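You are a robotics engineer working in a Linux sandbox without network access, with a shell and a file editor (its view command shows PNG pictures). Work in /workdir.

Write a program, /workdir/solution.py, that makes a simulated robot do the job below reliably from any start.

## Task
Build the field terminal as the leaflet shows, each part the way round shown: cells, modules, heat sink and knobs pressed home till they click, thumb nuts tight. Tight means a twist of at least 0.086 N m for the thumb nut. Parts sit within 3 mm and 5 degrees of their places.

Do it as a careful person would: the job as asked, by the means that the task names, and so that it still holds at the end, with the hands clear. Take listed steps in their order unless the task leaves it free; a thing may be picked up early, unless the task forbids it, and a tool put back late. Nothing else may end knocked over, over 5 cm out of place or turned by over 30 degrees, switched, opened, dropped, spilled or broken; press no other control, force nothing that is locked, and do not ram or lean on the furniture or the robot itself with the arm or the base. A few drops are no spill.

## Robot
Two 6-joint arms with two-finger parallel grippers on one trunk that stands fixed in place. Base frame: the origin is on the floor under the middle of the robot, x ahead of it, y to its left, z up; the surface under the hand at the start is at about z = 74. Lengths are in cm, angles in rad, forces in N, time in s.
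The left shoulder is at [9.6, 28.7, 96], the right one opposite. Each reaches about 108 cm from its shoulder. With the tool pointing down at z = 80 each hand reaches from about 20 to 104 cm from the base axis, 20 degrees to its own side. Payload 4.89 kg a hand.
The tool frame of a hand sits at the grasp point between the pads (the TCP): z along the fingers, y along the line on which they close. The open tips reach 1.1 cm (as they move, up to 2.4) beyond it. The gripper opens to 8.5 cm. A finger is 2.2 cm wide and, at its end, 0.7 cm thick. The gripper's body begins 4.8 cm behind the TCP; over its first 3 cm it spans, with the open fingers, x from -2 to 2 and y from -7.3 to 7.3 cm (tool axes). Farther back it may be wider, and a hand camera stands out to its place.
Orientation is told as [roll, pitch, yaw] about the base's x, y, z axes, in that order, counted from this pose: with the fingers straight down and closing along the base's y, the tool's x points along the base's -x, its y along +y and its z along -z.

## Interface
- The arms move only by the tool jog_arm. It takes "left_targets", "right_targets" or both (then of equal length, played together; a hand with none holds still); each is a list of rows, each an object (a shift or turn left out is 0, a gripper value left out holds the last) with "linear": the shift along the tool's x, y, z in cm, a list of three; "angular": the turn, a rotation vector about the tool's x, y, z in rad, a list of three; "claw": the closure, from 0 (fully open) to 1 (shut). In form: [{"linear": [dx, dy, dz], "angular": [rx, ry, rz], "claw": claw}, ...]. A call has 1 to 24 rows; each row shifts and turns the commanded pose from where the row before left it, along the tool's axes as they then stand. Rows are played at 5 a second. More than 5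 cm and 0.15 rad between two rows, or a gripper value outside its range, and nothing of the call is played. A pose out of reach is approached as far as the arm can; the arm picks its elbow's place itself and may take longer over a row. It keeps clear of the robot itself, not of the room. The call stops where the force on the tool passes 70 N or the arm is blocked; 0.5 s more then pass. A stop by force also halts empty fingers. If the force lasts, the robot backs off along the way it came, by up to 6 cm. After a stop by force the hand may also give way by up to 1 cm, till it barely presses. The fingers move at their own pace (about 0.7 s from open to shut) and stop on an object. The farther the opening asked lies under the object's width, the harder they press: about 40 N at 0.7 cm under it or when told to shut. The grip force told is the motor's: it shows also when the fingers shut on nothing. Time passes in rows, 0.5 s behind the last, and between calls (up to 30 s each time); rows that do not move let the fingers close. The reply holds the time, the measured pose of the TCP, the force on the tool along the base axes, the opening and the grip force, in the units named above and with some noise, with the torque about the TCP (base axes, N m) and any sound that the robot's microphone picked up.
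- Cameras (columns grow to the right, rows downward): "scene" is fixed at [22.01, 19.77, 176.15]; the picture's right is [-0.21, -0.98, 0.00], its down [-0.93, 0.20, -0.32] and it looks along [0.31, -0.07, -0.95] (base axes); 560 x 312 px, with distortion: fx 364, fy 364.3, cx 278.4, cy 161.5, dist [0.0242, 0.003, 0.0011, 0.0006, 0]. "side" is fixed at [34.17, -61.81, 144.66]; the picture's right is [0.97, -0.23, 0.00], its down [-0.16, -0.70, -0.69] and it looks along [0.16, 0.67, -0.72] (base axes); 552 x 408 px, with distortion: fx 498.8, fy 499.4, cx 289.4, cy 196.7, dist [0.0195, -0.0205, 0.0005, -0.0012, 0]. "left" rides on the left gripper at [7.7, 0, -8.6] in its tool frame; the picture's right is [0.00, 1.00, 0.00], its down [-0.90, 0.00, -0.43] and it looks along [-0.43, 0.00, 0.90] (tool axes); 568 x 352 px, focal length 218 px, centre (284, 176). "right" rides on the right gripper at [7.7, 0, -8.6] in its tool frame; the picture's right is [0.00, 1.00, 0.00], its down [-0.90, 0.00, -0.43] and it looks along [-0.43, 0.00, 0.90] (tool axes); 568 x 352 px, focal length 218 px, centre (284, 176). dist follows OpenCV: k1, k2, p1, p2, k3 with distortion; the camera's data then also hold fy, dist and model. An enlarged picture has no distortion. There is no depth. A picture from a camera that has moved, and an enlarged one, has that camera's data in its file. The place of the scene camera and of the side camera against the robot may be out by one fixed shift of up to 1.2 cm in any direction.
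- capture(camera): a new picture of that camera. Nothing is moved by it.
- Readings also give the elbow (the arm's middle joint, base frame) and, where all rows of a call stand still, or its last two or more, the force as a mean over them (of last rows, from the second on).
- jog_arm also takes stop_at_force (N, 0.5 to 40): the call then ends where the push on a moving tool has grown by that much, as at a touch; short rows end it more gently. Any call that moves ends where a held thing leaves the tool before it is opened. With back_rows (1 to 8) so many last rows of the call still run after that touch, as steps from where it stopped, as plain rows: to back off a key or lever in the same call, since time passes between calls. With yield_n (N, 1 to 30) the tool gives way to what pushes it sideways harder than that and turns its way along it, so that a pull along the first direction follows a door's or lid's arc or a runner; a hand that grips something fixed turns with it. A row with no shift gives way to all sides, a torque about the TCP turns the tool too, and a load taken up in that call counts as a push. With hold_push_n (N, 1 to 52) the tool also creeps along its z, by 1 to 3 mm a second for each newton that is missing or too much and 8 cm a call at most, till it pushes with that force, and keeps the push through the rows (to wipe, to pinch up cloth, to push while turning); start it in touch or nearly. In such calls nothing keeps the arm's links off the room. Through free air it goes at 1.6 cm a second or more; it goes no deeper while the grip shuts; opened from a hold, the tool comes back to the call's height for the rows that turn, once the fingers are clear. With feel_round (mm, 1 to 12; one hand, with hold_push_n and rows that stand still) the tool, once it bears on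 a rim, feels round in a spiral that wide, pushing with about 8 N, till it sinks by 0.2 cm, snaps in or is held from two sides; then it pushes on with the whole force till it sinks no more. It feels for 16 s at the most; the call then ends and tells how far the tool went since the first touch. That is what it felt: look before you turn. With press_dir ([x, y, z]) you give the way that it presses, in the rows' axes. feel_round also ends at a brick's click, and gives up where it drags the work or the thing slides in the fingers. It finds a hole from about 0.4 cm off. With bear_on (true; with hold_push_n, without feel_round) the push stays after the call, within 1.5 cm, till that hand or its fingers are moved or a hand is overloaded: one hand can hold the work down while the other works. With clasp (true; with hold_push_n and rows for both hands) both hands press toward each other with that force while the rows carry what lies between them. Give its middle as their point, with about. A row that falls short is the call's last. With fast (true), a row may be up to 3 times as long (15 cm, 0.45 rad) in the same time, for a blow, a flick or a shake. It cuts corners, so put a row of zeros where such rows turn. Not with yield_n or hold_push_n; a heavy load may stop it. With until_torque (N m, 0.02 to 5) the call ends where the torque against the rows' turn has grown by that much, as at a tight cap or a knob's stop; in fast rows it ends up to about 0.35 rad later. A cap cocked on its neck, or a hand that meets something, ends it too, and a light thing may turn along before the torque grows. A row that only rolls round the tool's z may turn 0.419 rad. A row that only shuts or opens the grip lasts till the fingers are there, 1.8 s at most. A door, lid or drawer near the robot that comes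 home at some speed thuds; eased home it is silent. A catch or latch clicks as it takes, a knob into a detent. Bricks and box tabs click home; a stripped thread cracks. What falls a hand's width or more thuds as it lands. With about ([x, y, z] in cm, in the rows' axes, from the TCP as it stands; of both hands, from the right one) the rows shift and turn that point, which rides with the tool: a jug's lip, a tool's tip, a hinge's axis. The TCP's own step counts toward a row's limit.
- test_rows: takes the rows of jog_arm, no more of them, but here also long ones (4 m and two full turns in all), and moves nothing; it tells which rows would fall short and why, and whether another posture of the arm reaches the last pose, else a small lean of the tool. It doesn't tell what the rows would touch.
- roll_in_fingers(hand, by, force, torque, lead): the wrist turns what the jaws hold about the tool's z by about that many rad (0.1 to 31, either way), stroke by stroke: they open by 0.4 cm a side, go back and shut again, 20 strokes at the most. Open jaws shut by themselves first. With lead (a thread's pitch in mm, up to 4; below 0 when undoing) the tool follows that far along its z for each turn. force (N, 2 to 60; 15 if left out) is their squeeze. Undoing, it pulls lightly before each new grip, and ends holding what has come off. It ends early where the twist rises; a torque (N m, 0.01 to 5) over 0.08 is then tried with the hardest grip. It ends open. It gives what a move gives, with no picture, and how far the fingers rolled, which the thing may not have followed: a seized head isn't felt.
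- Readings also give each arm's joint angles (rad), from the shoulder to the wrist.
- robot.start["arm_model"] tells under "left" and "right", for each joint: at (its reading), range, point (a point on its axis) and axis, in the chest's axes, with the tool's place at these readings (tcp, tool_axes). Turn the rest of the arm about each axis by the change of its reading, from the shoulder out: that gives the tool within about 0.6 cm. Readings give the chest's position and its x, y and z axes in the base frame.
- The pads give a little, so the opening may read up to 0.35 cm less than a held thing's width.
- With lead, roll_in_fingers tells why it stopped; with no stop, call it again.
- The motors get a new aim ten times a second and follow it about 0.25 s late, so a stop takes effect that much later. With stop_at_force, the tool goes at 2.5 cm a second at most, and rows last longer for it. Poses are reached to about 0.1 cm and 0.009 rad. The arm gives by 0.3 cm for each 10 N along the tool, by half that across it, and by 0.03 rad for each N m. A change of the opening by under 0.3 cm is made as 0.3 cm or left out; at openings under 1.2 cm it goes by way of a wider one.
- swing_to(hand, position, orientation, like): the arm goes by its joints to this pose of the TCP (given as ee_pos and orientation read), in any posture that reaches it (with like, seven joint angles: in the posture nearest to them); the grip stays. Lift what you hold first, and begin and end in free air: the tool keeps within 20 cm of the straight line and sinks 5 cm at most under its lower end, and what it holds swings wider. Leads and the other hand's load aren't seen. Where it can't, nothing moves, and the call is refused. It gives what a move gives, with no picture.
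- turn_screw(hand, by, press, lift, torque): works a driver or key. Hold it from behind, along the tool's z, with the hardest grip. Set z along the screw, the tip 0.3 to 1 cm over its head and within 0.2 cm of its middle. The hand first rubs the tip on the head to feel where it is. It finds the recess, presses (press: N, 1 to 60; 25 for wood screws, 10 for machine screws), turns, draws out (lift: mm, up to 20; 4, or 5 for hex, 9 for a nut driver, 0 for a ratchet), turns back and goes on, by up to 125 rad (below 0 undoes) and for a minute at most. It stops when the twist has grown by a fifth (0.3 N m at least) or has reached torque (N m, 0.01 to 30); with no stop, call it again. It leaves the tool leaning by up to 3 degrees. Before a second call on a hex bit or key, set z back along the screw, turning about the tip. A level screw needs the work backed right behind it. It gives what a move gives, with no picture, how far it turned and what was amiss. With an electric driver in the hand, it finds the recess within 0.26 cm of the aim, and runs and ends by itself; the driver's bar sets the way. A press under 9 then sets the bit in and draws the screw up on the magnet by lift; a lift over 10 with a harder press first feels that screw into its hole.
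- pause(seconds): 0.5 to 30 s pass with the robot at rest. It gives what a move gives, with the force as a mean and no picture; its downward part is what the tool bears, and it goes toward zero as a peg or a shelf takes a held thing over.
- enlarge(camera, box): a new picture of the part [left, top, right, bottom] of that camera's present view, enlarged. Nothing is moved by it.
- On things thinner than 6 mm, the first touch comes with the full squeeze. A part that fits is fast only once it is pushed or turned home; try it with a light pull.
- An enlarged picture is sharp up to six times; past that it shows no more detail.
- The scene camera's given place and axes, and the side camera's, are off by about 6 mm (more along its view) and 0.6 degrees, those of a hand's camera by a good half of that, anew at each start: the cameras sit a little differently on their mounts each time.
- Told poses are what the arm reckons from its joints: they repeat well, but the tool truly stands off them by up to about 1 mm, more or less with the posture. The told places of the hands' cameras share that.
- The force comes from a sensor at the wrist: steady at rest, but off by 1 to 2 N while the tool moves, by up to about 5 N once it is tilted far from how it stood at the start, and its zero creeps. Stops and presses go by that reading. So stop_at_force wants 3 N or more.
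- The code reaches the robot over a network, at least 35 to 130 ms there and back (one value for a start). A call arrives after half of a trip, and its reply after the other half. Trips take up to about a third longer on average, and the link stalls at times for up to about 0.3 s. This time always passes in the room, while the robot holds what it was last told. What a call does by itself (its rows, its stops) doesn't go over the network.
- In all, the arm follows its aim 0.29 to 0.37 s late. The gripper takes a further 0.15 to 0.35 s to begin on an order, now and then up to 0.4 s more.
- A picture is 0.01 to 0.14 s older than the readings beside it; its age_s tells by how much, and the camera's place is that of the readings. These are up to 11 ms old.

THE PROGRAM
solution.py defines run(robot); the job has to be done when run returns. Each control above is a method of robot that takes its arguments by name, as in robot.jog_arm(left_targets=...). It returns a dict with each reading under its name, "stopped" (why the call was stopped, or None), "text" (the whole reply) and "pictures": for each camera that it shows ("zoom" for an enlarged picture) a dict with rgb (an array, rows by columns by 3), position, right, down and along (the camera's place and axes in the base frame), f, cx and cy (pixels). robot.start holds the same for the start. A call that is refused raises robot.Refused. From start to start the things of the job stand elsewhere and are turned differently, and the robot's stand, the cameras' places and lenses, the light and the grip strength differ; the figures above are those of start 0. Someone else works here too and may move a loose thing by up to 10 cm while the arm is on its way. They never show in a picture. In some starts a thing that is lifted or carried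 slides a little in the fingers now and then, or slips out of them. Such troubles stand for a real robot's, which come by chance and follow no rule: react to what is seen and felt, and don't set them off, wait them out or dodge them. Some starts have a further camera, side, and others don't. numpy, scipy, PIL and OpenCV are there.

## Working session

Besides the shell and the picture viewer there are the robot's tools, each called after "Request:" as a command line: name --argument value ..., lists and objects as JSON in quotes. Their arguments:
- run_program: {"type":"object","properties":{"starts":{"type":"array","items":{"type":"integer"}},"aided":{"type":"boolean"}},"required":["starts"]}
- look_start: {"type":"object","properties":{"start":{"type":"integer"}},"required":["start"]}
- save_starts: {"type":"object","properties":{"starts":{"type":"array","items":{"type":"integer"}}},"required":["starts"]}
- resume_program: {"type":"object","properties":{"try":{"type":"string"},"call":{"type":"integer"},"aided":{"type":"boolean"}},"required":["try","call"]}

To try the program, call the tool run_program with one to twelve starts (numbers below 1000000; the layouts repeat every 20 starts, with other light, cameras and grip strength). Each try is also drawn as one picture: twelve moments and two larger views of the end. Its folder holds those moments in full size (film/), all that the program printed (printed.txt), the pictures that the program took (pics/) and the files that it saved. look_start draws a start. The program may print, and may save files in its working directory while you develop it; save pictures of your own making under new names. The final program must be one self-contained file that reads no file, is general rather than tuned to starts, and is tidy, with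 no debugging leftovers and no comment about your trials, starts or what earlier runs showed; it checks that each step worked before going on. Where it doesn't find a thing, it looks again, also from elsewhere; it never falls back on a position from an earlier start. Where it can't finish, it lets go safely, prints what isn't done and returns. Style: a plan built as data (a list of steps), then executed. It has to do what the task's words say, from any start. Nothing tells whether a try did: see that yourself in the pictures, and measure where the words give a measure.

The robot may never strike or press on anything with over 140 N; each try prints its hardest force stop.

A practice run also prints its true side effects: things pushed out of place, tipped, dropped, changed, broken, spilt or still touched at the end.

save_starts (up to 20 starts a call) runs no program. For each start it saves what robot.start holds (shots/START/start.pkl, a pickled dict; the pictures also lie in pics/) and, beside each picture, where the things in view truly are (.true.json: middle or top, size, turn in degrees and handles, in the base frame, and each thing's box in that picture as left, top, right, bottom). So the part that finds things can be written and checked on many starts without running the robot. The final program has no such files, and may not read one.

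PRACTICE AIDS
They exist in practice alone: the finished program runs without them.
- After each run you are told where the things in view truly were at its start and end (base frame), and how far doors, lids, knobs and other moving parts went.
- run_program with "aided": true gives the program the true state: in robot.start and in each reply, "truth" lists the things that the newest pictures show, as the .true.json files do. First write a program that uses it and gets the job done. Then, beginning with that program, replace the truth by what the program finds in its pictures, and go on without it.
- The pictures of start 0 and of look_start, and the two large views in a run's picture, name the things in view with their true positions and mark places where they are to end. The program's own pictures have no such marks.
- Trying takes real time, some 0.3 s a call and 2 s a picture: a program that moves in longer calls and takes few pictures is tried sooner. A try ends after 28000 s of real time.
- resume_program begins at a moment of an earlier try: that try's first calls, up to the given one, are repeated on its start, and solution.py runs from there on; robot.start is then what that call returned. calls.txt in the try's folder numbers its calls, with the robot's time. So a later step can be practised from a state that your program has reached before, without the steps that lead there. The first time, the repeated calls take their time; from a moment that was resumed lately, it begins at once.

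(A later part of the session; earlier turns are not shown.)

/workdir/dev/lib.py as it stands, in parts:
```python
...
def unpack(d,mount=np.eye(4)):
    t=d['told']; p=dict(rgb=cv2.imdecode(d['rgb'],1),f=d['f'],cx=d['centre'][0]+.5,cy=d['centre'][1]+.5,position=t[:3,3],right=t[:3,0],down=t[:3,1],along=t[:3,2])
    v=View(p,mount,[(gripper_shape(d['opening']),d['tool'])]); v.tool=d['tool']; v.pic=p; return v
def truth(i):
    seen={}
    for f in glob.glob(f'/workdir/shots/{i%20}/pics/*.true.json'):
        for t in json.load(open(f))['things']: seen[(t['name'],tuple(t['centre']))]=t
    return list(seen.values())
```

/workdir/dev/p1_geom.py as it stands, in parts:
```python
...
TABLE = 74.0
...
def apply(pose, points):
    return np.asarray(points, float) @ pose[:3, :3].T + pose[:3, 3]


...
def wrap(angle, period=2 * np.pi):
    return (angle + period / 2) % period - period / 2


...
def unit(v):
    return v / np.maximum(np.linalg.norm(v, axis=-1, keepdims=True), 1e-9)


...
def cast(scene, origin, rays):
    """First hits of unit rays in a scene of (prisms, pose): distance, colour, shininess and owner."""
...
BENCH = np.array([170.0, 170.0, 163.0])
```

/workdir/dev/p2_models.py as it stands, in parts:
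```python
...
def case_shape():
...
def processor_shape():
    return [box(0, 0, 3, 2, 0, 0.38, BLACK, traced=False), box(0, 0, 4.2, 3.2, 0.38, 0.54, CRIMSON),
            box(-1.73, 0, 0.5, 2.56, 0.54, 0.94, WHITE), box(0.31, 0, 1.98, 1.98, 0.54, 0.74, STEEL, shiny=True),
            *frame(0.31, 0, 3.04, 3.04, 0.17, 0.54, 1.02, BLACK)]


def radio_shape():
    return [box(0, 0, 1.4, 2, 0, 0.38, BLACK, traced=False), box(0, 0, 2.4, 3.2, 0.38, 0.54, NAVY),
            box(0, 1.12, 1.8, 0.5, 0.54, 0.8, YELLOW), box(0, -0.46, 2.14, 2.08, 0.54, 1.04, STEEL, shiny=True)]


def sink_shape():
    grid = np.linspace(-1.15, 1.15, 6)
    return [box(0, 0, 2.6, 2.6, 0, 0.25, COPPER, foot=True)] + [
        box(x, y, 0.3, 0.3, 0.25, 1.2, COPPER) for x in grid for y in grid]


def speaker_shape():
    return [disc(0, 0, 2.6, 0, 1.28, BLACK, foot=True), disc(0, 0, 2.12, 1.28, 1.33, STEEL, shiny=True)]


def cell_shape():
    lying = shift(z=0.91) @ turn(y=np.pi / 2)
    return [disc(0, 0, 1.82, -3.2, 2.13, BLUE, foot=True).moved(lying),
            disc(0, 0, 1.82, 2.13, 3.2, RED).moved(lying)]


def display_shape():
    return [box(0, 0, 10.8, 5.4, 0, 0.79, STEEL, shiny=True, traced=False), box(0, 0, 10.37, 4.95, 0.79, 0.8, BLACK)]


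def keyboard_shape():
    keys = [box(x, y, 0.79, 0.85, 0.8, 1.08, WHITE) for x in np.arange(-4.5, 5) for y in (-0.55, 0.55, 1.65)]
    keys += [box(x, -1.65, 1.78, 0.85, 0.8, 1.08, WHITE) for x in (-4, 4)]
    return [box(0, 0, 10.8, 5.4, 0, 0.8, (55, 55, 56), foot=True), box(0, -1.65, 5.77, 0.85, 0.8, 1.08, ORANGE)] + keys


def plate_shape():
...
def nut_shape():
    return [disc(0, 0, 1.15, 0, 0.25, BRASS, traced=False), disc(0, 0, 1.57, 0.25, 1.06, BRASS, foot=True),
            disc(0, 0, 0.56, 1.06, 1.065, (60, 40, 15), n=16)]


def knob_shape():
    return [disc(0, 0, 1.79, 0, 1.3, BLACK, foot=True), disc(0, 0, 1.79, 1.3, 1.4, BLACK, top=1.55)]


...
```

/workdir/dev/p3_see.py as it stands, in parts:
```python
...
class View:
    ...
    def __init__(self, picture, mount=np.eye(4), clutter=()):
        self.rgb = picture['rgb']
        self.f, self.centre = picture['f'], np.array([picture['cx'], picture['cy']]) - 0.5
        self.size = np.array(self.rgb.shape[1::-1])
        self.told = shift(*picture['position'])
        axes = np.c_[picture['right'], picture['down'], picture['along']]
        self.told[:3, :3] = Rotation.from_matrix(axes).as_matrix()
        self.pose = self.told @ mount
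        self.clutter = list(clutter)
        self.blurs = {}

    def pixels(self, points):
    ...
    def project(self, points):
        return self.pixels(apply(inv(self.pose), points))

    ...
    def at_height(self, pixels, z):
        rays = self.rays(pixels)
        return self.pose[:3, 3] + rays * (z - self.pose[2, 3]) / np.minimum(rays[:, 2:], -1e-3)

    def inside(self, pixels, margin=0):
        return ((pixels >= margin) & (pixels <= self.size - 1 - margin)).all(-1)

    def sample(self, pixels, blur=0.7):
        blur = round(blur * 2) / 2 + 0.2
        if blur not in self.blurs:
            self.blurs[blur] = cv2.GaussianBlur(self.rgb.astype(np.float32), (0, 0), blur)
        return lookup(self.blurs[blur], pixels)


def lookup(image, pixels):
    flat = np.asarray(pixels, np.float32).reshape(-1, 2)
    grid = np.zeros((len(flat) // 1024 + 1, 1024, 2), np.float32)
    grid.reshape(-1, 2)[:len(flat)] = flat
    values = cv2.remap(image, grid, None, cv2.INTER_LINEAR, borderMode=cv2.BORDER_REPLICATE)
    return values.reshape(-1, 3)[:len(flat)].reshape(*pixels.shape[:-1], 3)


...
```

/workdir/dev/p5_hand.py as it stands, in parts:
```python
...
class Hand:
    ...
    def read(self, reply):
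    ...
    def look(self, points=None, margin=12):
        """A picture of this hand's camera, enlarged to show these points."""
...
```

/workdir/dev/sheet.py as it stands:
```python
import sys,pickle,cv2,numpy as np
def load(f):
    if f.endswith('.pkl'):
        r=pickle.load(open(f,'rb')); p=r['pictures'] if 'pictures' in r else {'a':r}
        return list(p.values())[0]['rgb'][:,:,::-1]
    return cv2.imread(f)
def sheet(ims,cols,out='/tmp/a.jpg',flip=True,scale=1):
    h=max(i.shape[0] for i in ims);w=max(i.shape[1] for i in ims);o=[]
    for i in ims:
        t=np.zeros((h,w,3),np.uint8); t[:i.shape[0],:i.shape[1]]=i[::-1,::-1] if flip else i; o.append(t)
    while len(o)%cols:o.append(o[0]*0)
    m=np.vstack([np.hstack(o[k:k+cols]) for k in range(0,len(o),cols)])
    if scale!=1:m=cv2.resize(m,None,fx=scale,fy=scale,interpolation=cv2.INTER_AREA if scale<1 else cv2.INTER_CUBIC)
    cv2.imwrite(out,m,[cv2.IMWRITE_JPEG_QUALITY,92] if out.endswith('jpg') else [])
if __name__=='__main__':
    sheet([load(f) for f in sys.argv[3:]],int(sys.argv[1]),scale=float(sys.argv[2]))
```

Request:
run_program --starts '[4,5,6,7,8,9,10,11,12,13,14,15]'

```text
start 4: the program ran to its end; ended at 31 s after 20 calls; force stops 0; side effects: none; picture: runs/008_start4/film.png
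truly, at the start (base frame, cm): terminal case middle [65.4, -8.3, 76.6], turned 88.0 degrees; round speaker middle [87.5, -34.7, 74.6], turned -90.0 degrees; keyboard unit middle [36.7, -13.8, 74.5], turned 23.0 degrees; display unit middle [57.9, -19.7, 74.4], turned 0.0 degrees; face plate middle [60.8, 11.9, 75.5], turned -90.0 degrees; battery cell middle [52.0, -45.4, 74.9], turned -81.0 degrees; battery cell middle [69.8, -21.6, 74.9], turned 43.0 degrees; processor module middle [39.2, -35.4, 74.5], turned -104.0 degrees; heat sink middle [57.4, -44.8, 74.6], turned 102.0 degrees; radio module middle [39.0, -22.9, 74.5], turned -175.0 degrees; thumb nut middle [48.5, 15.3, 74.5], turned -69.0 degrees; thumb nut middle [49.6, -3.0, 74.5], turned 52.0 degrees; thumb nut middle [57.6, 26.2, 74.5], turned -1.0 degrees; thumb nut middle [78.7, 27.6, 74.5], turned 56.0 degrees; encoder knob middle [42.9, 13.5, 74.7], turned -104.0 degrees; encoder knob middle [73.2, 23.4, 74.7], turned 166.0 degrees
truly, at the end (base frame, cm): terminal case middle [65.4, -8.3, 76.6], turned 88.0 degrees; round speaker middle [87.5, -34.7, 74.6], turned -90.0 degrees; keyboard unit middle [36.7, -13.8, 74.5], turned 23.0 degrees; display unit middle [57.9, -19.7, 74.4], turned 0.0 degrees; face plate middle [60.8, 11.9, 75.5], turned -90.0 degrees; battery cell middle [52.0, -45.4, 74.9], turned -81.0 degrees; battery cell middle [69.8, -21.6, 74.9], turned 43.0 degrees; processor module middle [39.2, -35.4, 74.5], turned -104.0 degrees; heat sink middle [57.4, -44.8, 74.6], turned 102.0 degrees; radio module middle [39.0, -22.9, 74.5], turned -175.0 degrees; thumb nut middle [48.5, 15.3, 74.5], turned -69.0 degrees; thumb nut middle [49.6, -3.0, 74.5], turned 52.0 degrees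; thumb nut middle [57.6, 26.2, 74.5], turned -1.0 degrees; thumb nut middle [78.7, 27.6, 74.5], turned 56.0 degrees; encoder knob middle [42.9, 13.5, 74.7], turned -104.0 degrees; encoder knob middle [73.2, 23.4, 74.7], turned 166.0 degrees

start 5: the program ran to its end; ended at 32 s after 20 calls; force stops 0; side effects: none; picture: runs/008_start5/film.png
truly, at the start (base frame, cm): terminal case middle [64.8, 1.3, 76.6], turned -92.0 degrees; round speaker middle [68.6, -10.6, 74.6], turned 153.0 degrees; keyboard unit middle [45.0, -1.6, 74.5], turned -46.0 degrees; display unit middle [83.0, -27.3, 74.4], turned 172.0 degrees; face plate middle [62.3, 20.2, 75.5], turned -82.0 degrees; battery cell middle [67.8, -18.8, 74.9], turned -136.0 degrees; battery cell middle [48.8, -18.1, 74.9], turned 167.0 degrees; processor module middle [62.1, -33.7, 74.5], turned 14.0 degrees; heat sink middle [77.5, 14.0, 74.6], turned 20.0 degrees; radio module middle [75.1, -13.7, 74.5], turned -29.0 degrees; thumb nut middle [76.5, 21.3, 74.5], turned 133.0 degrees; thumb nut middle [73.6, 31.8, 74.5], turned -128.0 degrees; thumb nut middle [65.9, 38.7, 74.5], turned -1.0 degrees; thumb nut middle [82.5, 29.2, 74.5], turned -90.0 degrees; encoder knob middle [47.1, 8.0, 74.7], turned 100.0 degrees; encoder knob middle [41.5, 8.5, 74.7], turned -34.0 degrees
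truly, at the end (base frame, cm): terminal case middle [64.8, 1.3, 76.6], turned -92.0 degrees; round speaker middle [68.6, -10.6, 74.6], turned 153.0 degrees; keyboard unit middle [45.0, -1.6, 74.5], turned -46.0 degrees; display unit middle [83.0, -27.3, 74.4], turned 172.0 degrees; face plate middle [62.3, 20.2, 75.5], turned -82.0 degrees; battery cell middle [67.8, -18.8, 74.9], turned -136.0 degrees; battery cell middle [48.8, -18.1, 74.9], turned 167.0 degrees; processor module middle [62.1, -33.7, 74.5], turned 14.0 degrees; heat sink middle [77.5, 14.0, 74.6], turned 20.0 degrees; radio module middle [75.1, -13.7, 74.5], turned -29.0 degrees; thumb nut middle [76.5, 21.3, 74.5], turned 133.0 degrees; thumb nut middle [73.6, 31.8, 74.5], turned -128.0 degrees; thumb nut middle [65.9, 38.7, 74.5], turned -1.0 degrees; thumb nut middle [82.5, 29.2, 74.5], turned -90.0 degrees; encoder knob middle [47.1, 8.0, 74.7], turned 100.0 degrees; encoder knob middle [41.5, 8.5, 74.7], turned -34.0 degrees

start 6: the program ran to its end; ended at 32 s after 20 calls; force stops 0; side effects: none; picture: runs/008_start6/film.png
truly, at the start (base frame, cm): terminal case middle [56.5, 1.7, 76.6], turned -84.0 degrees; round speaker middle [47.0, -36.2, 74.6], turned -1.0 degrees; keyboard unit middle [35.5, -14.0, 74.5], turned 81.0 degrees; display unit middle [58.3, -15.5, 74.4], turned 26.0 degrees; face plate middle [62.4, 18.7, 75.5], turned -100.0 degrees; battery cell middle [73.0, -5.5, 74.9], turned 179.0 degrees; battery cell middle [48.8, -17.0, 74.9], turned -100.0 degrees; processor module middle [65.8, -24.8, 74.5], turned 16.0 degrees; heat sink middle [70.7, -10.8, 74.6], turned -35.0 degrees; radio module middle [69.3, -19.2, 74.5], turned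 102.0 degrees; thumb nut middle [78.0, 30.6, 74.5], turned 107.0 degrees; thumb nut middle [75.0, 6.9, 74.5], turned -170.0 degrees; thumb nut middle [55.6, 34.1, 74.5], turned -59.0 degrees; thumb nut middle [76.3, 0.5, 74.5], turned -171.0 degrees; encoder knob middle [49.0, 14.1, 74.7], turned 24.0 degrees; encoder knob middle [42.1, 26.9, 74.7], turned -127.0 degrees
truly, at the end (base frame, cm): terminal case middle [56.5, 1.7, 76.6], turned -84.0 degrees; round speaker middle [47.0, -36.2, 74.6], turned -1.0 degrees; keyboard unit middle [35.5, -14.0, 74.5], turned 81.0 degrees; display unit middle [58.3, -15.5, 74.4], turned 26.0 degrees; face plate middle [62.4, 18.7, 75.5], turned -100.0 degrees; battery cell middle [73.0, -5.5, 74.9], turned 179.0 degrees; battery cell middle [48.8, -17.0, 74.9], turned -100.0 degrees; processor module middle [65.8, -24.8, 74.5], turned 16.0 degrees; heat sink middle [70.7, -10.8, 74.6], turned -35.0 degrees; radio module middle [69.3, -19.2, 74.5], turned 102.0 degrees; thumb nut middle [78.0, 30.6, 74.5], turned 107.0 degrees; thumb nut middle [75.0, 6.9, 74.5], turned -170.0 degrees; thumb nut middle [55.6, 34.1, 74.5], turned -59.0 degrees; thumb nut middle [76.3, 0.5, 74.5], turned -171.0 degrees; encoder knob middle [49.0, 14.1, 74.7], turned 24.0 degrees; encoder knob middle [42.1, 26.9, 74.7], turned -127.0 degrees

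start 7: the program ran to its end; ended at 33 s after 20 calls; force stops 0; side effects: none; picture: runs/008_start7/film.png
truly, at the start (base frame, cm): terminal case middle [61.8, 7.7, 76.6], turned -88.0 degrees; round speaker middle [37.6, -20.8, 74.6], turned 147.0 degrees; keyboard unit middle [46.0, 1.0, 74.5], turned 75.0 degrees; display unit middle [70.7, -12.8, 74.4], turned -95.0 degrees; face plate middle [63.8, 23.0, 75.5], turned -88.0 degrees; battery cell middle [56.5, -16.0, 74.9], turned -25.0 degrees; battery cell middle [45.0, -13.7, 74.9], turned -150.0 degrees; processor module middle [84.9, -22.2, 74.5], turned 52.0 degrees; heat sink middle [69.9, -23.5, 74.6], turned -45.0 degrees; radio module middle [62.8, -6.4, 74.5], turned -157.0 degrees; thumb nut middle [57.3, 32.8, 74.5], turned 57.0 degrees; thumb nut middle [88.9, 31.0, 74.5], turned -175.0 degrees; thumb nut middle [74.4, -2.9, 74.5], turned -79.0 degrees; thumb nut middle [51.0, 27.0, 74.5], turned -37.0 degrees; encoder knob middle [76.4, 19.0, 74.7], turned -131.0 degrees; encoder knob middle [42.7, 16.2, 74.7], turned -13.0 degrees
truly, at the end (base frame, cm): terminal case middle [61.8, 7.7, 76.6], turned -88.0 degrees; round speaker middle [37.6, -20.8, 74.6], turned 147.0 degrees; keyboard unit middle [46.0, 1.0, 74.5], turned 75.0 degrees; display unit middle [70.7, -12.8, 74.4], turned -95.0 degrees; face plate middle [63.8, 23.0, 75.5], turned -88.0 degrees; battery cell middle [56.5, -16.0, 74.9], turned -25.0 degrees; battery cell middle [45.0, -13.7, 74.9], turned -150.0 degrees; processor module middle [84.9, -22.2, 74.5], turned 52.0 degrees; heat sink middle [69.9, -23.5, 74.6], turned -45.0 degrees; radio module middle [62.8, -6.4, 74.5], turned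 -157.0 degrees; thumb nut middle [57.3, 32.8, 74.5], turned 57.0 degrees; thumb nut middle [88.9, 31.0, 74.5], turned -175.0 degrees; thumb nut middle [74.4, -2.9, 74.5], turned -79.0 degrees; thumb nut middle [51.0, 27.0, 74.5], turned -37.0 degrees; encoder knob middle [76.4, 19.0, 74.7], turned -131.0 degrees; encoder knob middle [42.7, 16.2, 74.7], turned -13.0 degrees

start 8: the program ran to its end; ended at 33 s after 20 calls; force stops 0; side effects: none; picture: runs/008_start8/film.png
truly, at the start (base frame, cm): terminal case middle [63.5, -4.5, 76.6], turned -90.0 degrees; round speaker middle [66.7, -32.6, 74.6], turned -56.0 degrees; keyboard unit middle [44.0, -8.3, 74.5], turned -154.0 degrees; display unit middle [62.9, -21.1, 74.4], turned -108.0 degrees; face plate middle [71.7, 14.7, 75.5], turned -91.0 degrees; battery cell middle [42.7, -33.0, 74.9], turned 138.0 degrees; battery cell middle [77.8, -30.8, 74.9], turned -148.0 degrees; processor module middle [63.4, -40.4, 74.5], turned -134.0 degrees; heat sink middle [42.5, -20.7, 74.6], turned -54.0 degrees; radio module middle [88.3, -30.2, 74.5], turned 92.0 degrees; thumb nut middle [53.0, 19.2, 74.5], turned 67.0 degrees; thumb nut middle [60.3, 28.5, 74.5], turned 65.0 degrees; thumb nut middle [79.0, 1.0, 74.5], turned -71.0 degrees; thumb nut middle [45.0, 9.3, 74.5], turned 101.0 degrees; encoder knob middle [75.8, -12.8, 74.7], turned 31.0 degrees; encoder knob middle [72.5, -21.9, 74.7], turned -15.0 degrees
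truly, at the end (base frame, cm): terminal case middle [63.5, -4.5, 76.6], turned -90.0 degrees; round speaker middle [66.7, -32.6, 74.6], turned -56.0 degrees; keyboard unit middle [44.0, -8.3, 74.5], turned -154.0 degrees; display unit middle [62.9, -21.1, 74.4], turned -108.0 degrees; face plate middle [71.7, 14.7, 75.5], turned -91.0 degrees; battery cell middle [42.7, -33.0, 74.9], turned 138.0 degrees; battery cell middle [77.8, -30.8, 74.9], turned -148.0 degrees; processor module middle [63.4, -40.4, 74.5], turned -134.0 degrees; heat sink middle [42.5, -20.7, 74.6], turned -54.0 degrees; radio module middle [88.3, -30.2, 74.5], turned 92.0 degrees; thumb nut middle [53.0, 19.2, 74.5], turned 67.0 degrees; thumb nut middle [60.3, 28.5, 74.5], turned 65.0 degrees; thumb nut middle [79.0, 1.0, 74.5], turned -71.0 degrees; thumb nut middle [45.0, 9.3, 74.5], turned 101.0 degrees; encoder knob middle [75.8, -12.8, 74.7], turned 31.0 degrees; encoder knob middle [72.5, -21.9, 74.7], turned -15.0 degrees

start 9: the program ran to its end; ended at 32 s after 20 calls; force stops 0; side effects: none; picture: runs/008_start9/film.png
truly, at the start (base frame, cm): terminal case middle [64.1, 5.6, 76.6], turned -90.0 degrees; round speaker middle [78.2, 1.3, 74.6], turned -66.0 degrees; keyboard unit middle [46.1, 6.3, 74.5], turned 47.0 degrees; display unit middle [72.2, -11.0, 74.4], turned 80.0 degrees; face plate middle [62.2, 20.7, 75.5], turned -88.0 degrees; battery cell middle [61.9, -9.2, 74.9], turned -122.0 degrees; battery cell middle [35.7, -8.0, 74.9], turned 58.0 degrees; processor module middle [76.3, -20.9, 74.5], turned 150.0 degrees; heat sink middle [86.3, -24.5, 74.6], turned -26.0 degrees; radio module middle [66.7, -26.3, 74.5], turned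 7.0 degrees; thumb nut middle [48.0, 32.2, 74.5], turned 40.0 degrees; thumb nut middle [61.8, 36.3, 74.5], turned -58.0 degrees; thumb nut middle [36.9, 22.7, 74.5], turned 119.0 degrees; thumb nut middle [68.8, 41.5, 74.5], turned -88.0 degrees; encoder knob middle [76.2, 14.2, 74.7], turned 35.0 degrees; encoder knob middle [78.5, -8.5, 74.7], turned 174.0 degrees
truly, at the end (base frame, cm): terminal case middle [64.1, 5.6, 76.6], turned -90.0 degrees; round speaker middle [78.2, 1.3, 74.6], turned -66.0 degrees; keyboard unit middle [46.1, 6.3, 74.5], turned 47.0 degrees; display unit middle [72.2, -11.0, 74.4], turned 80.0 degrees; face plate middle [62.2, 20.7, 75.5], turned -88.0 degrees; battery cell middle [61.9, -9.2, 74.9], turned -122.0 degrees; battery cell middle [35.7, -8.0, 74.9], turned 58.0 degrees; processor module middle [76.3, -20.9, 74.5], turned 150.0 degrees; heat sink middle [86.3, -24.5, 74.6], turned -26.0 degrees; radio module middle [66.7, -26.3, 74.5], turned 7.0 degrees; thumb nut middle [48.0, 32.2, 74.5], turned 40.0 degrees; thumb nut middle [61.8, 36.3, 74.5], turned -58.0 degrees; thumb nut middle [36.9, 22.7, 74.5], turned 119.0 degrees; thumb nut middle [68.8, 41.5, 74.5], turned -88.0 degrees; encoder knob middle [76.2, 14.2, 74.7], turned 35.0 degrees; encoder knob middle [78.5, -8.5, 74.7], turned 174.0 degrees

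start 10: the program ran to its end; ended at 33 s after 20 calls; force stops 0; side effects: none; picture: runs/008_start10/film.png
truly, at the start (base frame, cm): terminal case middle [63.5, -4.5, 76.6], turned -90.0 degrees; round speaker middle [78.5, 7.8, 74.6], turned 71.0 degrees; keyboard unit middle [47.1, -18.3, 74.5], turned 147.0 degrees; display unit middle [62.6, -20.5, 74.4], turned -157.0 degrees; face plate middle [63.0, 13.5, 75.5], turned -69.0 degrees; battery cell middle [76.0, -32.7, 74.9], turned -58.0 degrees; battery cell middle [59.8, -39.5, 74.9], turned -156.0 degrees; processor module middle [43.8, -31.6, 74.5], turned -130.0 degrees; heat sink middle [75.2, -19.8, 74.6], turned -75.0 degrees; radio module middle [90.7, -32.1, 74.5], turned 158.0 degrees; thumb nut middle [49.8, 24.5, 74.5], turned -147.0 degrees; thumb nut middle [72.3, 29.8, 74.5], turned -36.0 degrees; thumb nut middle [41.9, 19.9, 74.5], turned 26.0 degrees; thumb nut middle [85.7, 24.6, 74.5], turned -153.0 degrees; encoder knob middle [44.4, 6.6, 74.7], turned 82.0 degrees; encoder knob middle [78.6, -10.3, 74.7], turned -94.0 degrees
truly, at the end (base frame, cm): terminal case middle [63.5, -4.5, 76.6], turned -90.0 degrees; round speaker middle [78.5, 7.8, 74.6], turned 71.0 degrees; keyboard unit middle [47.1, -18.3, 74.5], turned 147.0 degrees; display unit middle [62.6, -20.5, 74.4], turned -157.0 degrees; face plate middle [63.0, 13.5, 75.5], turned -69.0 degrees; battery cell middle [76.0, -32.7, 74.9], turned -58.0 degrees; battery cell middle [59.8, -39.5, 74.9], turned -156.0 degrees; processor module middle [43.8, -31.6, 74.5], turned -130.0 degrees; heat sink middle [75.2, -19.8, 74.6], turned -75.0 degrees; radio module middle [90.7, -32.1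, 74.5], turned 158.0 degrees; thumb nut middle [49.8, 24.5, 74.5], turned -147.0 degrees; thumb nut middle [72.3, 29.8, 74.5], turned -36.0 degrees; thumb nut middle [41.9, 19.9, 74.5], turned 26.0 degrees; thumb nut middle [85.7, 24.6, 74.5], turned -153.0 degrees; encoder knob middle [44.4, 6.6, 74.7], turned 82.0 degrees; encoder knob middle [78.6, -10.3, 74.7], turned -94.0 degrees

start 11: the program ran to its end; ended at 33 s after 20 calls; force stops 0; side effects: none; picture: runs/008_start11/film.png
truly, at the start (base frame, cm): terminal case middle [54.9, -3.1, 76.6], turned 92.0 degrees; round speaker middle [79.4, -25.1, 74.6], turned 176.0 degrees; keyboard unit middle [53.7, -19.4, 74.5], turned -85.0 degrees; display unit middle [35.6, -20.5, 74.4], turned 75.0 degrees; face plate middle [61.8, 13.5, 75.5], turned -97.0 degrees; battery cell middle [46.9, -16.3, 74.9], turned 92.0 degrees; battery cell middle [70.5, -17.3, 74.9], turned -67.0 degrees; processor module middle [73.4, -27.4, 74.5], turned -148.0 degrees; heat sink middle [78.9, -9.7, 74.6], turned 30.0 degrees; radio module middle [78.5, -15.8, 74.5], turned 47.0 degrees; thumb nut middle [43.9, 7.1, 74.5], turned 61.0 degrees; thumb nut middle [70.0, 37.2, 74.5], turned -87.0 degrees; thumb nut middle [73.0, -4.9, 74.5], turned 88.0 degrees; thumb nut middle [56.6, 25.4, 74.5], turned 6.0 degrees; encoder knob middle [76.9, 12.7, 74.7], turned -93.0 degrees; encoder knob middle [60.6, 25.1, 74.7], turned 179.0 degrees
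truly, at the end (base frame, cm): terminal case middle [54.9, -3.1, 76.6], turned 92.0 degrees; round speaker middle [79.4, -25.1, 74.6], turned 176.0 degrees; keyboard unit middle [53.7, -19.4, 74.5], turned -85.0 degrees; display unit middle [35.6, -20.5, 74.4], turned 75.0 degrees; face plate middle [61.8, 13.5, 75.5], turned -97.0 degrees; battery cell middle [46.9, -16.3, 74.9], turned 92.0 degrees; battery cell middle [70.5, -17.3, 74.9], turned -67.0 degrees; processor module middle [73.4, -27.4, 74.5], turned -148.0 degrees; heat sink middle [78.9, -9.7, 74.6], turned 30.0 degrees; radio module middle [78.5, -15.8, 74.5], turned 47.0 degrees; thumb nut middle [43.9, 7.1, 74.5], turned 61.0 degrees; thumb nut middle [70.0, 37.2, 74.5], turned -87.0 degrees; thumb nut middle [73.0, -4.9, 74.5], turned 88.0 degrees; thumb nut middle [56.6, 25.4, 74.5], turned 6.0 degrees; encoder knob middle [76.9, 12.7, 74.7], turned -93.0 degrees; encoder knob middle [60.6, 25.1, 74.7], turned 179.0 degrees

start 12: the program ran to its end; ended at 32 s after 20 calls; force stops 0; side effects: none; picture: runs/008_start12/film.png
truly, at the start (base frame, cm): terminal case middle [57.9, 11.5, 76.6], turned -94.0 degrees; round speaker middle [73.2, 14.5, 74.6], turned 127.0 degrees; keyboard unit middle [51.4, -6.5, 74.5], turned -129.0 degrees; display unit middle [70.7, -6.4, 74.4], turned -81.0 degrees; face plate middle [58.7, 32.8, 75.5], turned -80.0 degrees; battery cell middle [36.5, -7.2, 74.9], turned 113.0 degrees; battery cell middle [75.5, -16.4, 74.9], turned 149.0 degrees; processor module middle [39.2, -15.3, 74.5], turned -146.0 degrees; heat sink middle [39.3, 9.1, 74.6], turned 87.0 degrees; radio module middle [73.9, 8.5, 74.5], turned -23.0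 degrees; thumb nut middle [73.1, 33.7, 74.5], turned -101.0 degrees; thumb nut middle [37.3, 17.5, 74.5], turned -149.0 degrees; thumb nut middle [42.6, 34.7, 74.5], turned 58.0 degrees; thumb nut middle [73.6, 27.3, 74.5], turned -136.0 degrees; encoder knob middle [66.3, 46.9, 74.7], turned -162.0 degrees; encoder knob middle [72.6, 46.2, 74.7], turned -85.0 degrees
truly, at the end (base frame, cm): terminal case middle [57.9, 11.5, 76.6], turned -94.0 degrees; round speaker middle [73.2, 14.5, 74.6], turned 127.0 degrees; keyboard unit middle [51.4, -6.5, 74.5], turned -129.0 degrees; display unit middle [70.7, -6.4, 74.4], turned -81.0 degrees; face plate middle [58.7, 32.8, 75.5], turned -80.0 degrees; battery cell middle [36.5, -7.2, 74.9], turned 113.0 degrees; battery cell middle [75.5, -16.4, 74.9], turned 149.0 degrees; processor module middle [39.2, -15.3, 74.5], turned -146.0 degrees; heat sink middle [39.3, 9.1, 74.6], turned 87.0 degrees; radio module middle [73.9, 8.5, 74.5], turned -23.0 degrees; thumb nut middle [73.1, 33.7, 74.5], turned -101.0 degrees; thumb nut middle [37.3, 17.5, 74.5], turned -149.0 degrees; thumb nut middle [42.6, 34.7, 74.5], turned 58.0 degrees; thumb nut middle [73.6, 27.3, 74.5], turned -136.0 degrees; encoder knob middle [66.3, 46.9, 74.7], turned -162.0 degrees; encoder knob middle [72.6, 46.2, 74.7], turned -85.0 degrees

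start 13: the program ran to its end; ended at 32 s after 20 calls; force stops 0; side effects: none; picture: runs/008_start13/film.png
truly, at the start (base frame, cm): terminal case middle [68.5, 1.3, 76.6], turned -90.0 degrees; round speaker middle [78.5, -27.8, 74.6], turned 75.0 degrees; keyboard unit middle [46.6, -1.4, 74.5], turned 91.0 degrees; display unit middle [73.8, -16.5, 74.4], turned -73.0 degrees; face plate middle [71.1, 18.2, 75.5], turned -94.0 degrees; battery cell middle [86.7, -24.4, 74.9], turned 56.0 degrees; battery cell middle [54.8, -33.0, 74.9], turned -165.0 degrees; processor module middle [58.3, -12.9, 74.5], turned 8.0 degrees; heat sink middle [83.9, -5.1, 74.6], turned 142.0 degrees; radio module middle [50.0, -24.4, 74.5], turned -114.0 degrees; thumb nut middle [43.4, 8.7, 74.5], turned 13.0 degrees; thumb nut middle [83.3, 26.9, 74.5], turned -131.0 degrees; thumb nut middle [42.2, 19.7, 74.5], turned -135.0 degrees; thumb nut middle [53.7, -1.0, 74.5], turned -30.0 degrees; encoder knob middle [56.8, 9.0, 74.7], turned 64.0 degrees; encoder knob middle [52.9, 24.8, 74.7], turned -9.0 degrees
truly, at the end (base frame, cm): terminal case middle [68.5, 1.3, 76.6], turned -90.0 degrees; round speaker middle [78.5, -27.8, 74.6], turned 75.0 degrees; keyboard unit middle [46.6, -1.4, 74.5], turned 91.0 degrees; display unit middle [73.8, -16.5, 74.4], turned -73.0 degrees; face plate middle [71.1, 18.2, 75.5], turned -94.0 degrees; battery cell middle [86.7, -24.4, 74.9], turned 56.0 degrees; battery cell middle [54.8, -33.0, 74.9], turned -165.0 degrees; processor module middle [58.3, -12.9, 74.5], turned 8.0 degrees; heat sink middle [83.9, -5.1, 74.6], turned 142.0 degrees; radio module middle [50.0, -24.4, 74.5], turned -114.0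 degrees; thumb nut middle [43.4, 8.7, 74.5], turned 13.0 degrees; thumb nut middle [83.3, 26.9, 74.5], turned -131.0 degrees; thumb nut middle [42.2, 19.7, 74.5], turned -135.0 degrees; thumb nut middle [53.7, -1.0, 74.5], turned -30.0 degrees; encoder knob middle [56.8, 9.0, 74.7], turned 64.0 degrees; encoder knob middle [52.9, 24.8, 74.7], turned -9.0 degrees

start 14: the program ran to its end; ended at 31 s after 20 calls; force stops 0; side effects: none; picture: runs/008_start14/film.png
truly, at the start (base frame, cm): terminal case middle [64.2, 17.3, 76.6], turned -94.0 degrees; round speaker middle [78.6, 25.7, 74.6], turned 175.0 degrees; keyboard unit middle [58.7, 2.3, 74.5], turned -71.0 degrees; display unit middle [70.3, -7.8, 74.4], turned -172.0 degrees; face plate middle [64.8, 34.6, 75.5], turned -96.0 degrees; battery cell middle [64.8, -20.1, 74.9], turned -61.0 degrees; battery cell middle [44.9, 5.5, 74.9], turned -132.0 degrees; processor module middle [49.5, 25.6, 74.5], turned 15.0 degrees; heat sink middle [50.7, -6.0, 74.6], turned -71.0 degrees; radio module middle [81.0, -13.1, 74.5], turned -149.0 degrees; thumb nut middle [45.0, 35.5, 74.5], turned 77.0 degrees; thumb nut middle [77.8, 35.2, 74.5], turned -82.0 degrees; thumb nut middle [78.1, 16.5, 74.5], turned -17.0 degrees; thumb nut middle [43.9, 39.7, 74.5], turned 157.0 degrees; encoder knob middle [70.0, 55.7, 74.7], turned -126.0 degrees; encoder knob middle [78.6, 10.8, 74.7], turned -159.0 degrees
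truly, at the end (base frame, cm): terminal case middle [64.2, 17.3, 76.6], turned -94.0 degrees; round speaker middle [78.6, 25.7, 74.6], turned 175.0 degrees; keyboard unit middle [58.7, 2.3, 74.5], turned -71.0 degrees; display unit middle [70.3, -7.8, 74.4], turned -172.0 degrees; face plate middle [64.8, 34.6, 75.5], turned -96.0 degrees; battery cell middle [64.8, -20.1, 74.9], turned -61.0 degrees; battery cell middle [44.9, 5.5, 74.9], turned -132.0 degrees; processor module middle [49.5, 25.6, 74.5], turned 15.0 degrees; heat sink middle [50.7, -6.0, 74.6], turned -71.0 degrees; radio module middle [81.0, -13.1, 74.5], turned -149.0 degrees; thumb nut middle [45.0, 35.5, 74.5], turned 77.0 degrees; thumb nut middle [77.8, 35.2, 74.5], turned -82.0 degrees; thumb nut middle [78.1, 16.5, 74.5], turned -17.0 degrees; thumb nut middle [43.9, 39.7, 74.5], turned 157.0 degrees; encoder knob middle [70.0, 55.7, 74.7], turned -126.0 degrees; encoder knob middle [78.6, 10.8, 74.7], turned -159.0 degrees

start 15: the program ran to its end; ended at 31 s after 20 calls; force stops 0; side effects: none; picture: runs/008_start15/film.png
truly, at the start (base frame, cm): terminal case middle [69.5, -3.1, 76.6], turned -97.0 degrees; round speaker middle [86.2, -29.7, 74.6], turned -39.0 degrees; keyboard unit middle [52.4, -2.4, 74.5], turned -67.0 degrees; display unit middle [78.4, -19.2, 74.4], turned 92.0 degrees; face plate middle [66.2, 15.2, 75.5], turned -91.0 degrees; battery cell middle [64.8, -19.7, 74.9], turned -48.0 degrees; battery cell middle [82.7, 0.6, 74.9], turned -104.0 degrees; processor module middle [79.0, -30.7, 74.5], turned 164.0 degrees; heat sink middle [88.9, -35.0, 74.6], turned 120.0 degrees; radio module middle [73.1, -39.5, 74.5],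 turned 146.0 degrees; thumb nut middle [53.6, 14.4, 74.5], turned -40.0 degrees; thumb nut middle [66.2, 28.4, 74.5], turned -170.0 degrees; thumb nut middle [89.5, 19.2, 74.5], turned 127.0 degrees; thumb nut middle [79.6, 11.5, 74.5], turned 15.0 degrees; encoder knob middle [82.5, 26.7, 74.7], turned -34.0 degrees; encoder knob middle [76.1, 26.3, 74.7], turned 41.0 degrees
truly, at the end (base frame, cm): terminal case middle [69.5, -3.1, 76.6], turned -97.0 degrees; round speaker middle [86.2, -29.7, 74.6], turned -39.0 degrees; keyboard unit middle [52.4, -2.4, 74.5], turned -67.0 degrees; display unit middle [78.4, -19.2, 74.4], turned 92.0 degrees; face plate middle [66.2, 15.2, 75.5], turned -91.0 degrees; battery cell middle [64.8, -19.7, 74.9], turned -48.0 degrees; battery cell middle [82.7, 0.6, 74.9], turned -104.0 degrees; processor module middle [79.0, -30.7, 74.5], turned 164.0 degrees; heat sink middle [88.9, -35.0, 74.6], turned 120.0 degrees; radio module middle [73.1, -39.5, 74.5], turned 146.0 degrees; thumb nut middle [53.6, 14.4, 74.5], turned -40.0 degrees; thumb nut middle [66.2, 28.4, 74.5], turned -170.0 degrees; thumb nut middle [89.5, 19.2, 74.5], turned 127.0 degrees; thumb nut middle [79.6, 11.5, 74.5], turned 15.0 degrees; encoder knob middle [82.5, 26.7, 74.7], turned -34.0 degrees; encoder knob middle [76.1, 26.3, 74.7], turned 41.0 degrees
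```

```bash
cd /workdir; cat > dev/p4_find.py <<'E'
# ----------------------------------------------------------------------------
# Finding things by their colours
# ----------------------------------------------------------------------------

def tones(rgb):
    """Redness, yellowness and the log of the brightness."""
    r, g, b = np.moveaxis(np.asarray(rgb, np.float32), -1, 0)
    total = r + g + b + 60
    return np.stack([(r - g) / total, (g - b) / total, np.log(total)], -1)


def balanced(view):
    """The picture's tones, with the light and the colour cast set by the bare bench."""
    if view.tones is None:
        image = cv2.GaussianBlur(view.rgb.astype(np.float32), (0, 0), 0.8)
        raw = tones(image)
        smooth = np.abs(raw[..., 2] - cv2.blur(raw[..., 2], (9, 9))) < 0.015
        plain = smooth & (np.abs(raw[..., :2]).max(-1) < 0.06)
        if plain.sum() < 500:
            plain = np.ones_like(plain)
        plain &= raw[..., 2] > np.percentile(raw[..., 2][plain], 90) - 0.35
        view.tones = tones(image * BENCH / np.median(image[plain], axis=0))
    return view.tones


def blobs(view, hue):
    """Middles (pixels) and areas (square cm on the bench) of the patches of one hue."""
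    red, yellow, light = np.moveaxis(balanced(view), -1, 0)
    mask = {'warm': (yellow > 0.045) & (red + yellow > 0.08) & (red > -0.01),
            'blue': red + yellow < -0.12,
            'red': (red > 0.11) & (yellow < 0.045),
            'dark': (light < 5.75) & (np.abs(red) < 0.04) & (np.abs(yellow) < 0.04)}[hue].astype(np.uint8)
    if hue != 'dark':
        mask = cv2.morphologyEx(mask, cv2.MORPH_CLOSE, np.ones((5, 5), np.uint8))
    found = []
    for contour in cv2.findContours(mask, cv2.RETR_LIST, cv2.CHAIN_APPROX_SIMPLE)[0]:
        if len(contour) >= 4:
            hull = cv2.convexHull(contour)[:, 0].astype(float)
            flat = view.at_height(hull, TABLE + 1)[:, :2].astype(np.float32)
            found.append((np.array(cv2.minAreaRect(contour)[0]), cv2.contourArea(flat)))
    return found


class Look:
    """What a shape looks like from above, as coloured probe points."""

    def __init__(self, solids):
        corners = np.vstack([solid.corners for solid in solids])
        low, high = corners.min(0), corners.max(0)
        self.radius = np.linalg.norm(corners[:, :2], axis=1).max()
        self.bounds = np.array([(x, y, z) for x in (low[0], high[0]) for y in (low[1], high[1]) for z in (low[2], high[2])])
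        pitch = 0.07 if self.radius < 4 else 0.11
        x, y = np.meshgrid(np.arange(low[0] - 1.2, high[0] + 1.2, pitch), np.arange(low[1] - 1.2, high[1] + 1.2, pitch))
        origin = np.array([0.0, 0.0, 500.0])
        rays = unit(np.c_[x.ravel(), y.ravel(), np.full(x.size, high[2])] - origin)
        far, colour, shiny, owner = cast([(solids, np.eye(4))], origin, rays)
        gap = cv2.distanceTransform((owner < 0).reshape(x.shape).astype(np.uint8), cv2.DIST_L2, 3).ravel() * pitch
        points = origin + rays * np.where(owner < 0, 500 - high[2] / 2, far)[:, None]
        used = (owner == 0) | (np.abs(gap - 0.8) < 0.2)
        groups = np.unique(colour.round(), axis=0, return_inverse=True)[1].ravel()
        chosen, weights = [], []
        for group in range(groups.max() + 1):
            members = np.flatnonzero((groups == group) & used)
            if len(members) > 0.01 * (owner == 0).sum():
                count = min(len(members), 40)
                chosen += list(np.random.default_rng(0).choice(members, count, replace=False))
                weights += [len(members) ** 0.25 / count] * count
        self.points, self.tones = points[chosen], tones(colour[chosen])
        self.weights = np.array(weights) / np.sum(weights)
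        self.spread = np.empty_like(self.tones)
        self.spread[:, :2] = 0.03 + 0.35 * np.linalg.norm(self.tones[:, :2], axis=1, keepdims=True)
        self.spread[:, 2] = np.where(shiny[chosen], 0.6, 0.35)

    def likeness(self, view, places, lift):
        """For each place (x, y, yaw): 1 where the picture shows just these colours, down to 0."""
        x, y, yaw = (places[:, k, None] for k in range(3))
        u, v, w = self.points.T
        points = np.stack([x + u * np.cos(yaw) - v * np.sin(yaw), y + u * np.sin(yaw) + v * np.cos(yaw),
                           TABLE + lift + w + 0 * x], -1)
        pixels = view.project(points)
        seen = lookup(balanced(view), pixels)
        alike = np.exp(-0.5 * (((seen - self.tones) / self.spread) ** 2).sum(-1))
        return np.where(view.shown(pixels), alike, 0.4) @ self.weights

    def search(self, view, places, lift, step, swing):
        """The best of these places, improved in ever finer steps, and its likeness."""
        around = np.array([(x, y, a) for x in (0, -1, 1) for y in (0, -1, 1) for a in (0, -1, 1)])
        scores = np.concatenate([self.likeness(view, part, lift) for part in np.array_split(places, len(places) // 2000 + 1)])
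        results = []
        for best in places[np.argsort(-scores)[:3]]:
            for share in (0.7, 0.7, 0.4, 0.4, 0.2, 0.2):
                tried = best + share * around * (step, step, swing)
                scores = self.likeness(view, tried, lift)
                best = tried[scores.argmax()]
            results.append((scores.max(), best))
        return max(results, key=lambda result: result[0])


def spread_places(middle, reach, step, yaws, anchor=(0.0, 0.0)):
    """Places (x, y, yaw) that put the anchor of a shape on a grid round the middle."""
    grid = np.arange(-round(reach / step), round(reach / step) + 1) * step
    x, y, yaw = (a.ravel() for a in np.meshgrid(middle[0] + grid, middle[1] + grid, yaws))
    return np.c_[x - anchor[0] * np.cos(yaw) + anchor[1] * np.sin(yaw),
                 y - anchor[0] * np.sin(yaw) - anchor[1] * np.cos(yaw), yaw]


class Kind:
    """A sort of thing. It looks the same after a turn by `period` (0 if round). Its `marks` are patches of
    colour to find it by: hue, least and greatest area, the patch's place on it and how far off that may seem."""

    def __init__(self, name, solids, period, marks, lift=0.0):
        self.name, self.solids, self.period, self.marks, self.lift = name, solids, period, marks, lift
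        self.look = Look(solids)
        self.swing = min(0.26, 0.8 / self.look.radius) if period else 0.0
        self.step = min(0.6, 0.15 * self.look.radius + 0.05)

    def yaws(self):
        return np.arange(0, self.period, self.swing) if self.period else np.zeros(1)

    def sightings(self, views):
        """Where the views seem to show this kind, as (likeness, place), the likeliest first."""
        found = []
        for view in views:
            for hue, least, most, anchor, reach in self.marks:
                for pixel, area in blobs(view, hue):
                    if least <= area <= most:
                        seed = view.at_height([pixel], TABLE + self.lift + anchor[2])[0]
                        places = spread_places(seed, reach, self.step, self.yaws(), anchor)
                        found.append(self.look.search(view, places, self.lift, self.step, self.swing))
        distinct = []
        for score, place in sorted(found, key=lambda sighting: -sighting[0]):
            if all(np.hypot(*(place - other)[:2]) > max(1.4, 0.6 * self.look.radius) for _, other in distinct):
                distinct.append((score, place))
        return distinct


TURN = 2 * np.pi
CASE = Kind('case', case_shape(), TURN, [('red', 0.15, 4, (3.5, -3.1, 1.7), 0.6), ('warm', 0.2, 1.2, (2.8, 6.7, 0.6), 0.6)])
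CELL = Kind('cell', cell_shape(), TURN, [('blue', 4, 18, (-0.55, 0, 0.9), 0.6)])
PROCESSOR = Kind('processor module', processor_shape(), TURN, [('red', 4, 20, (0, 0, 0.5), 0.9)])
RADIO = Kind('radio module', radio_shape(), TURN, [('warm', 0.3, 2.5, (0, 1.12, 0.8), 0.3)])
SINK = Kind('heat sink', sink_shape(), TURN / 4, [('warm', 4, 15, (0, 0, 0.7), 0.3)])
SPEAKER = Kind('speaker', speaker_shape(), 0, [('dark', 3, 12, (0, 0, 0.7), 0.5)])
DISPLAY = Kind('display', display_shape(), TURN / 2, [('dark', 20, 75, (0, 0, 0.8), 1.8)])
KEYBOARD = Kind('keyboard', keyboard_shape(), TURN, [('warm', 2.5, 9, (0, -1.65, 1.0), 0.6)])
PLATE = Kind('face plate', plate_shape(), TURN, [('warm', 1.2, 6, (0, -8.13, 0.65), 0.6)], lift=1.2)
KNOB = Kind('knob', knob_shape(), 0, [('dark', 1.5, 7, (0, 0, 0.7), 0.4)])
NUT = Kind('thumb nut', nut_shape(), 0, [('warm', 1.0, 5, (0, 0, 0.6), 0.4)])
E
python3 - <<'E'
s=open('/workdir/dev/p3_see.py').read()
s=s.replace("        self.blurs = {}\n","        self.blurs, self.tones, self.hidden = {}, None, None\n")
s=s.replace('''    def sample(self''','''    def shown(self, pixels):
        """Whether these pixels lie in the picture and not behind the hand."""
        if self.hidden is None:
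            self.hidden = np.zeros(self.rgb.shape[:2], np.uint8)
            for solids, pose in self.clutter:
                for solid in solids:
                    corners = self.project(apply(pose, solid.corners)).clip(-9999, 9999).astype(np.int32)
                    cv2.fillConvexPoly(self.hidden, cv2.convexHull(corners), 1)
        column, row = np.moveaxis(np.clip(pixels + 0.5, 0, self.size - 1).astype(int), -1, 0)
        return self.inside(pixels) & (self.hidden[row, column] == 0)

    def sample(self''')
open('/workdir/dev/p3_see.py','w').write(s)
E
cat > /tmp/d.py <<'E'
import sys,time; sys.path.insert(0,'/workdir/dev'); t0=time.time()
from lib import *
print('load',time.time()-t0)
K={'terminal case':CASE,'battery cell':CELL,'processor module':PROCESSOR,'radio module':RADIO,'heat sink':SINK,'round speaker':SPEAKER,'display unit':DISPLAY,'keyboard unit':KEYBOARD,'face plate':PLATE,'encoder knob':KNOB,'thumb nut':NUT}
st={n:[[],[],[],[],0] for n in K}
for f in sorted(glob.glob('/workdir/runs/00[78]_start*/data.pkl')):
    i=int(f.split('start')[1].split('/')[0]); D=pickle.load(open(f,'rb')); V=[unpack(d) for k,d in D.items() if k[0]=='s']; T=truth(i)
    for n,k in K.items():
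        t0=time.time(); S=k.sightings(V); st[n][4]+=time.time()-t0; used=set()
        for t in [t for t in T if t['name']==n]:
            c=[(j,s,p) for j,(s,p) in enumerate(S) if np.hypot(*(p[:2]-t['centre'][:2]))<1.8]
            if not c: print('missed',i,n,t['centre']); continue
            j,s,p=c[0]; used.add(j); st[n][0].append((round(float(s),2),i)); st[n][2].append(np.hypot(*(p[:2]-t['centre'][:2])))
            st[n][3].append(abs(np.degrees(wrap(p[2]-np.radians(t['yaw']),k.period))) if k.period else 0)
        st[n][1]+=[(round(float(s),2),i,int(p[0]),int(p[1])) for j,(s,p) in enumerate(S) if j not in used]
for n,(a,b,e,y,t) in st.items(): print(n,'true',sorted(a)[:3],'false',sorted(b)[::-1][:4],'err',np.max(e).round(2),np.max(y).round(1),'t',round(t/16,2))
E
python3 /tmp/d.py
```

```text
load 0.7929232120513916
missed 3 radio module [42.8, -23.2, 74.5]
missed 11 display unit [35.6, -20.5, 74.4]
missed 12 processor module [39.2, -15.3, 74.5]
missed 8 radio module [88.3, -30.2, 74.5]
terminal case true [(0.59, 0), (0.6, 3), (0.62, 11)] false [(0.46, 3, 51, 5), (0.45, 15, 64, 40), (0.45, 14, 64, -27), (0.45, 13, 64, 45)] err 0.71 1.1 t 4.13
battery cell true [(0.71, 2), (0.73, 0), (0.73, 3)] false [(0.5, 8, 59, -57), (0.49, 10, 59, -56), (0.48, 11, 59, -56), (0.48, 7, 102, -3)] err 1.04 2.0 t 0.47
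processor module true [(0.59, 7), (0.59, 8), (0.59, 13)] false [(0.56, 0, 57, -42), (0.55, 3, 57, -42), (0.54, 15, 69, -50), (0.53, 13, 69, -46)] err 0.72 2.9 t 0.19
radio module true [(0.68, 10), (0.7, 4), (0.71, 6)] false [(0.72, 0, 75, -19), (0.66, 12, 74, 10), (0.66, 3, 74, 28), (0.65, 12, 74, 27)] err 0.72 3.4 t 0.75
heat sink true [(0.67, 15), (0.77, 1), (0.77, 3)] false [(0.76, 3, 88, 5), (0.75, 14, 97, 18), (0.75, 9, 97, 9), (0.75, 2, 96, 5)] err 0.75 8.7 t 0.15
round speaker true [(0.74, 6), (0.76, 3), (0.79, 0)] false [(0.71, 15, 77, 27), (0.71, 11, 61, 26), (0.7, 15, 83, 27), (0.7, 9, 79, -7)] err 0.95 0 t 0.37
display unit true [(0.81, 10), (0.82, 1), (0.83, 0)] false [(0.79, 11, 34, -22), (0.77, 10, 52, 31), (0.74, 8, 52, 30), (0.73, 11, 52, 31)] err 0.68 1.4 t 0.56
keyboard unit true [(0.74, 8), (0.75, 1), (0.75, 6)] false [(0.57, 10, 73, -18), (0.57, 4, 57, 24), (0.56, 15, 66, 30), (0.56, 14, 49, -5)] err 1.03 1.5 t 0.44
face plate true [(0.56, 14), (0.6, 7), (0.6, 9)] false [(0.46, 2, 62, -7), (0.46, 2, 47, -7), (0.45, 10, 42, -23), (0.45, 7, 40, 3)] err 0.81 1.4 t 1.2
encoder knob true [(0.77, 2), (0.78, 1), (0.82, 8)] false [(0.91, 7, 93, 14), (0.91, 6, 90, 6), (0.89, 4, 89, 7), (0.88, 3, 89, 10)] err 0.97 0 t 0.59
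thumb nut true [(0.6, 11), (0.61, 13), (0.63, 14)] false [(0.71, 8, 59, 28), (0.61, 8, 45, 8), (0.56, 14, 81, -13), (0.56, 8, 53, -54)] err 1.04 0 t 0.34
```

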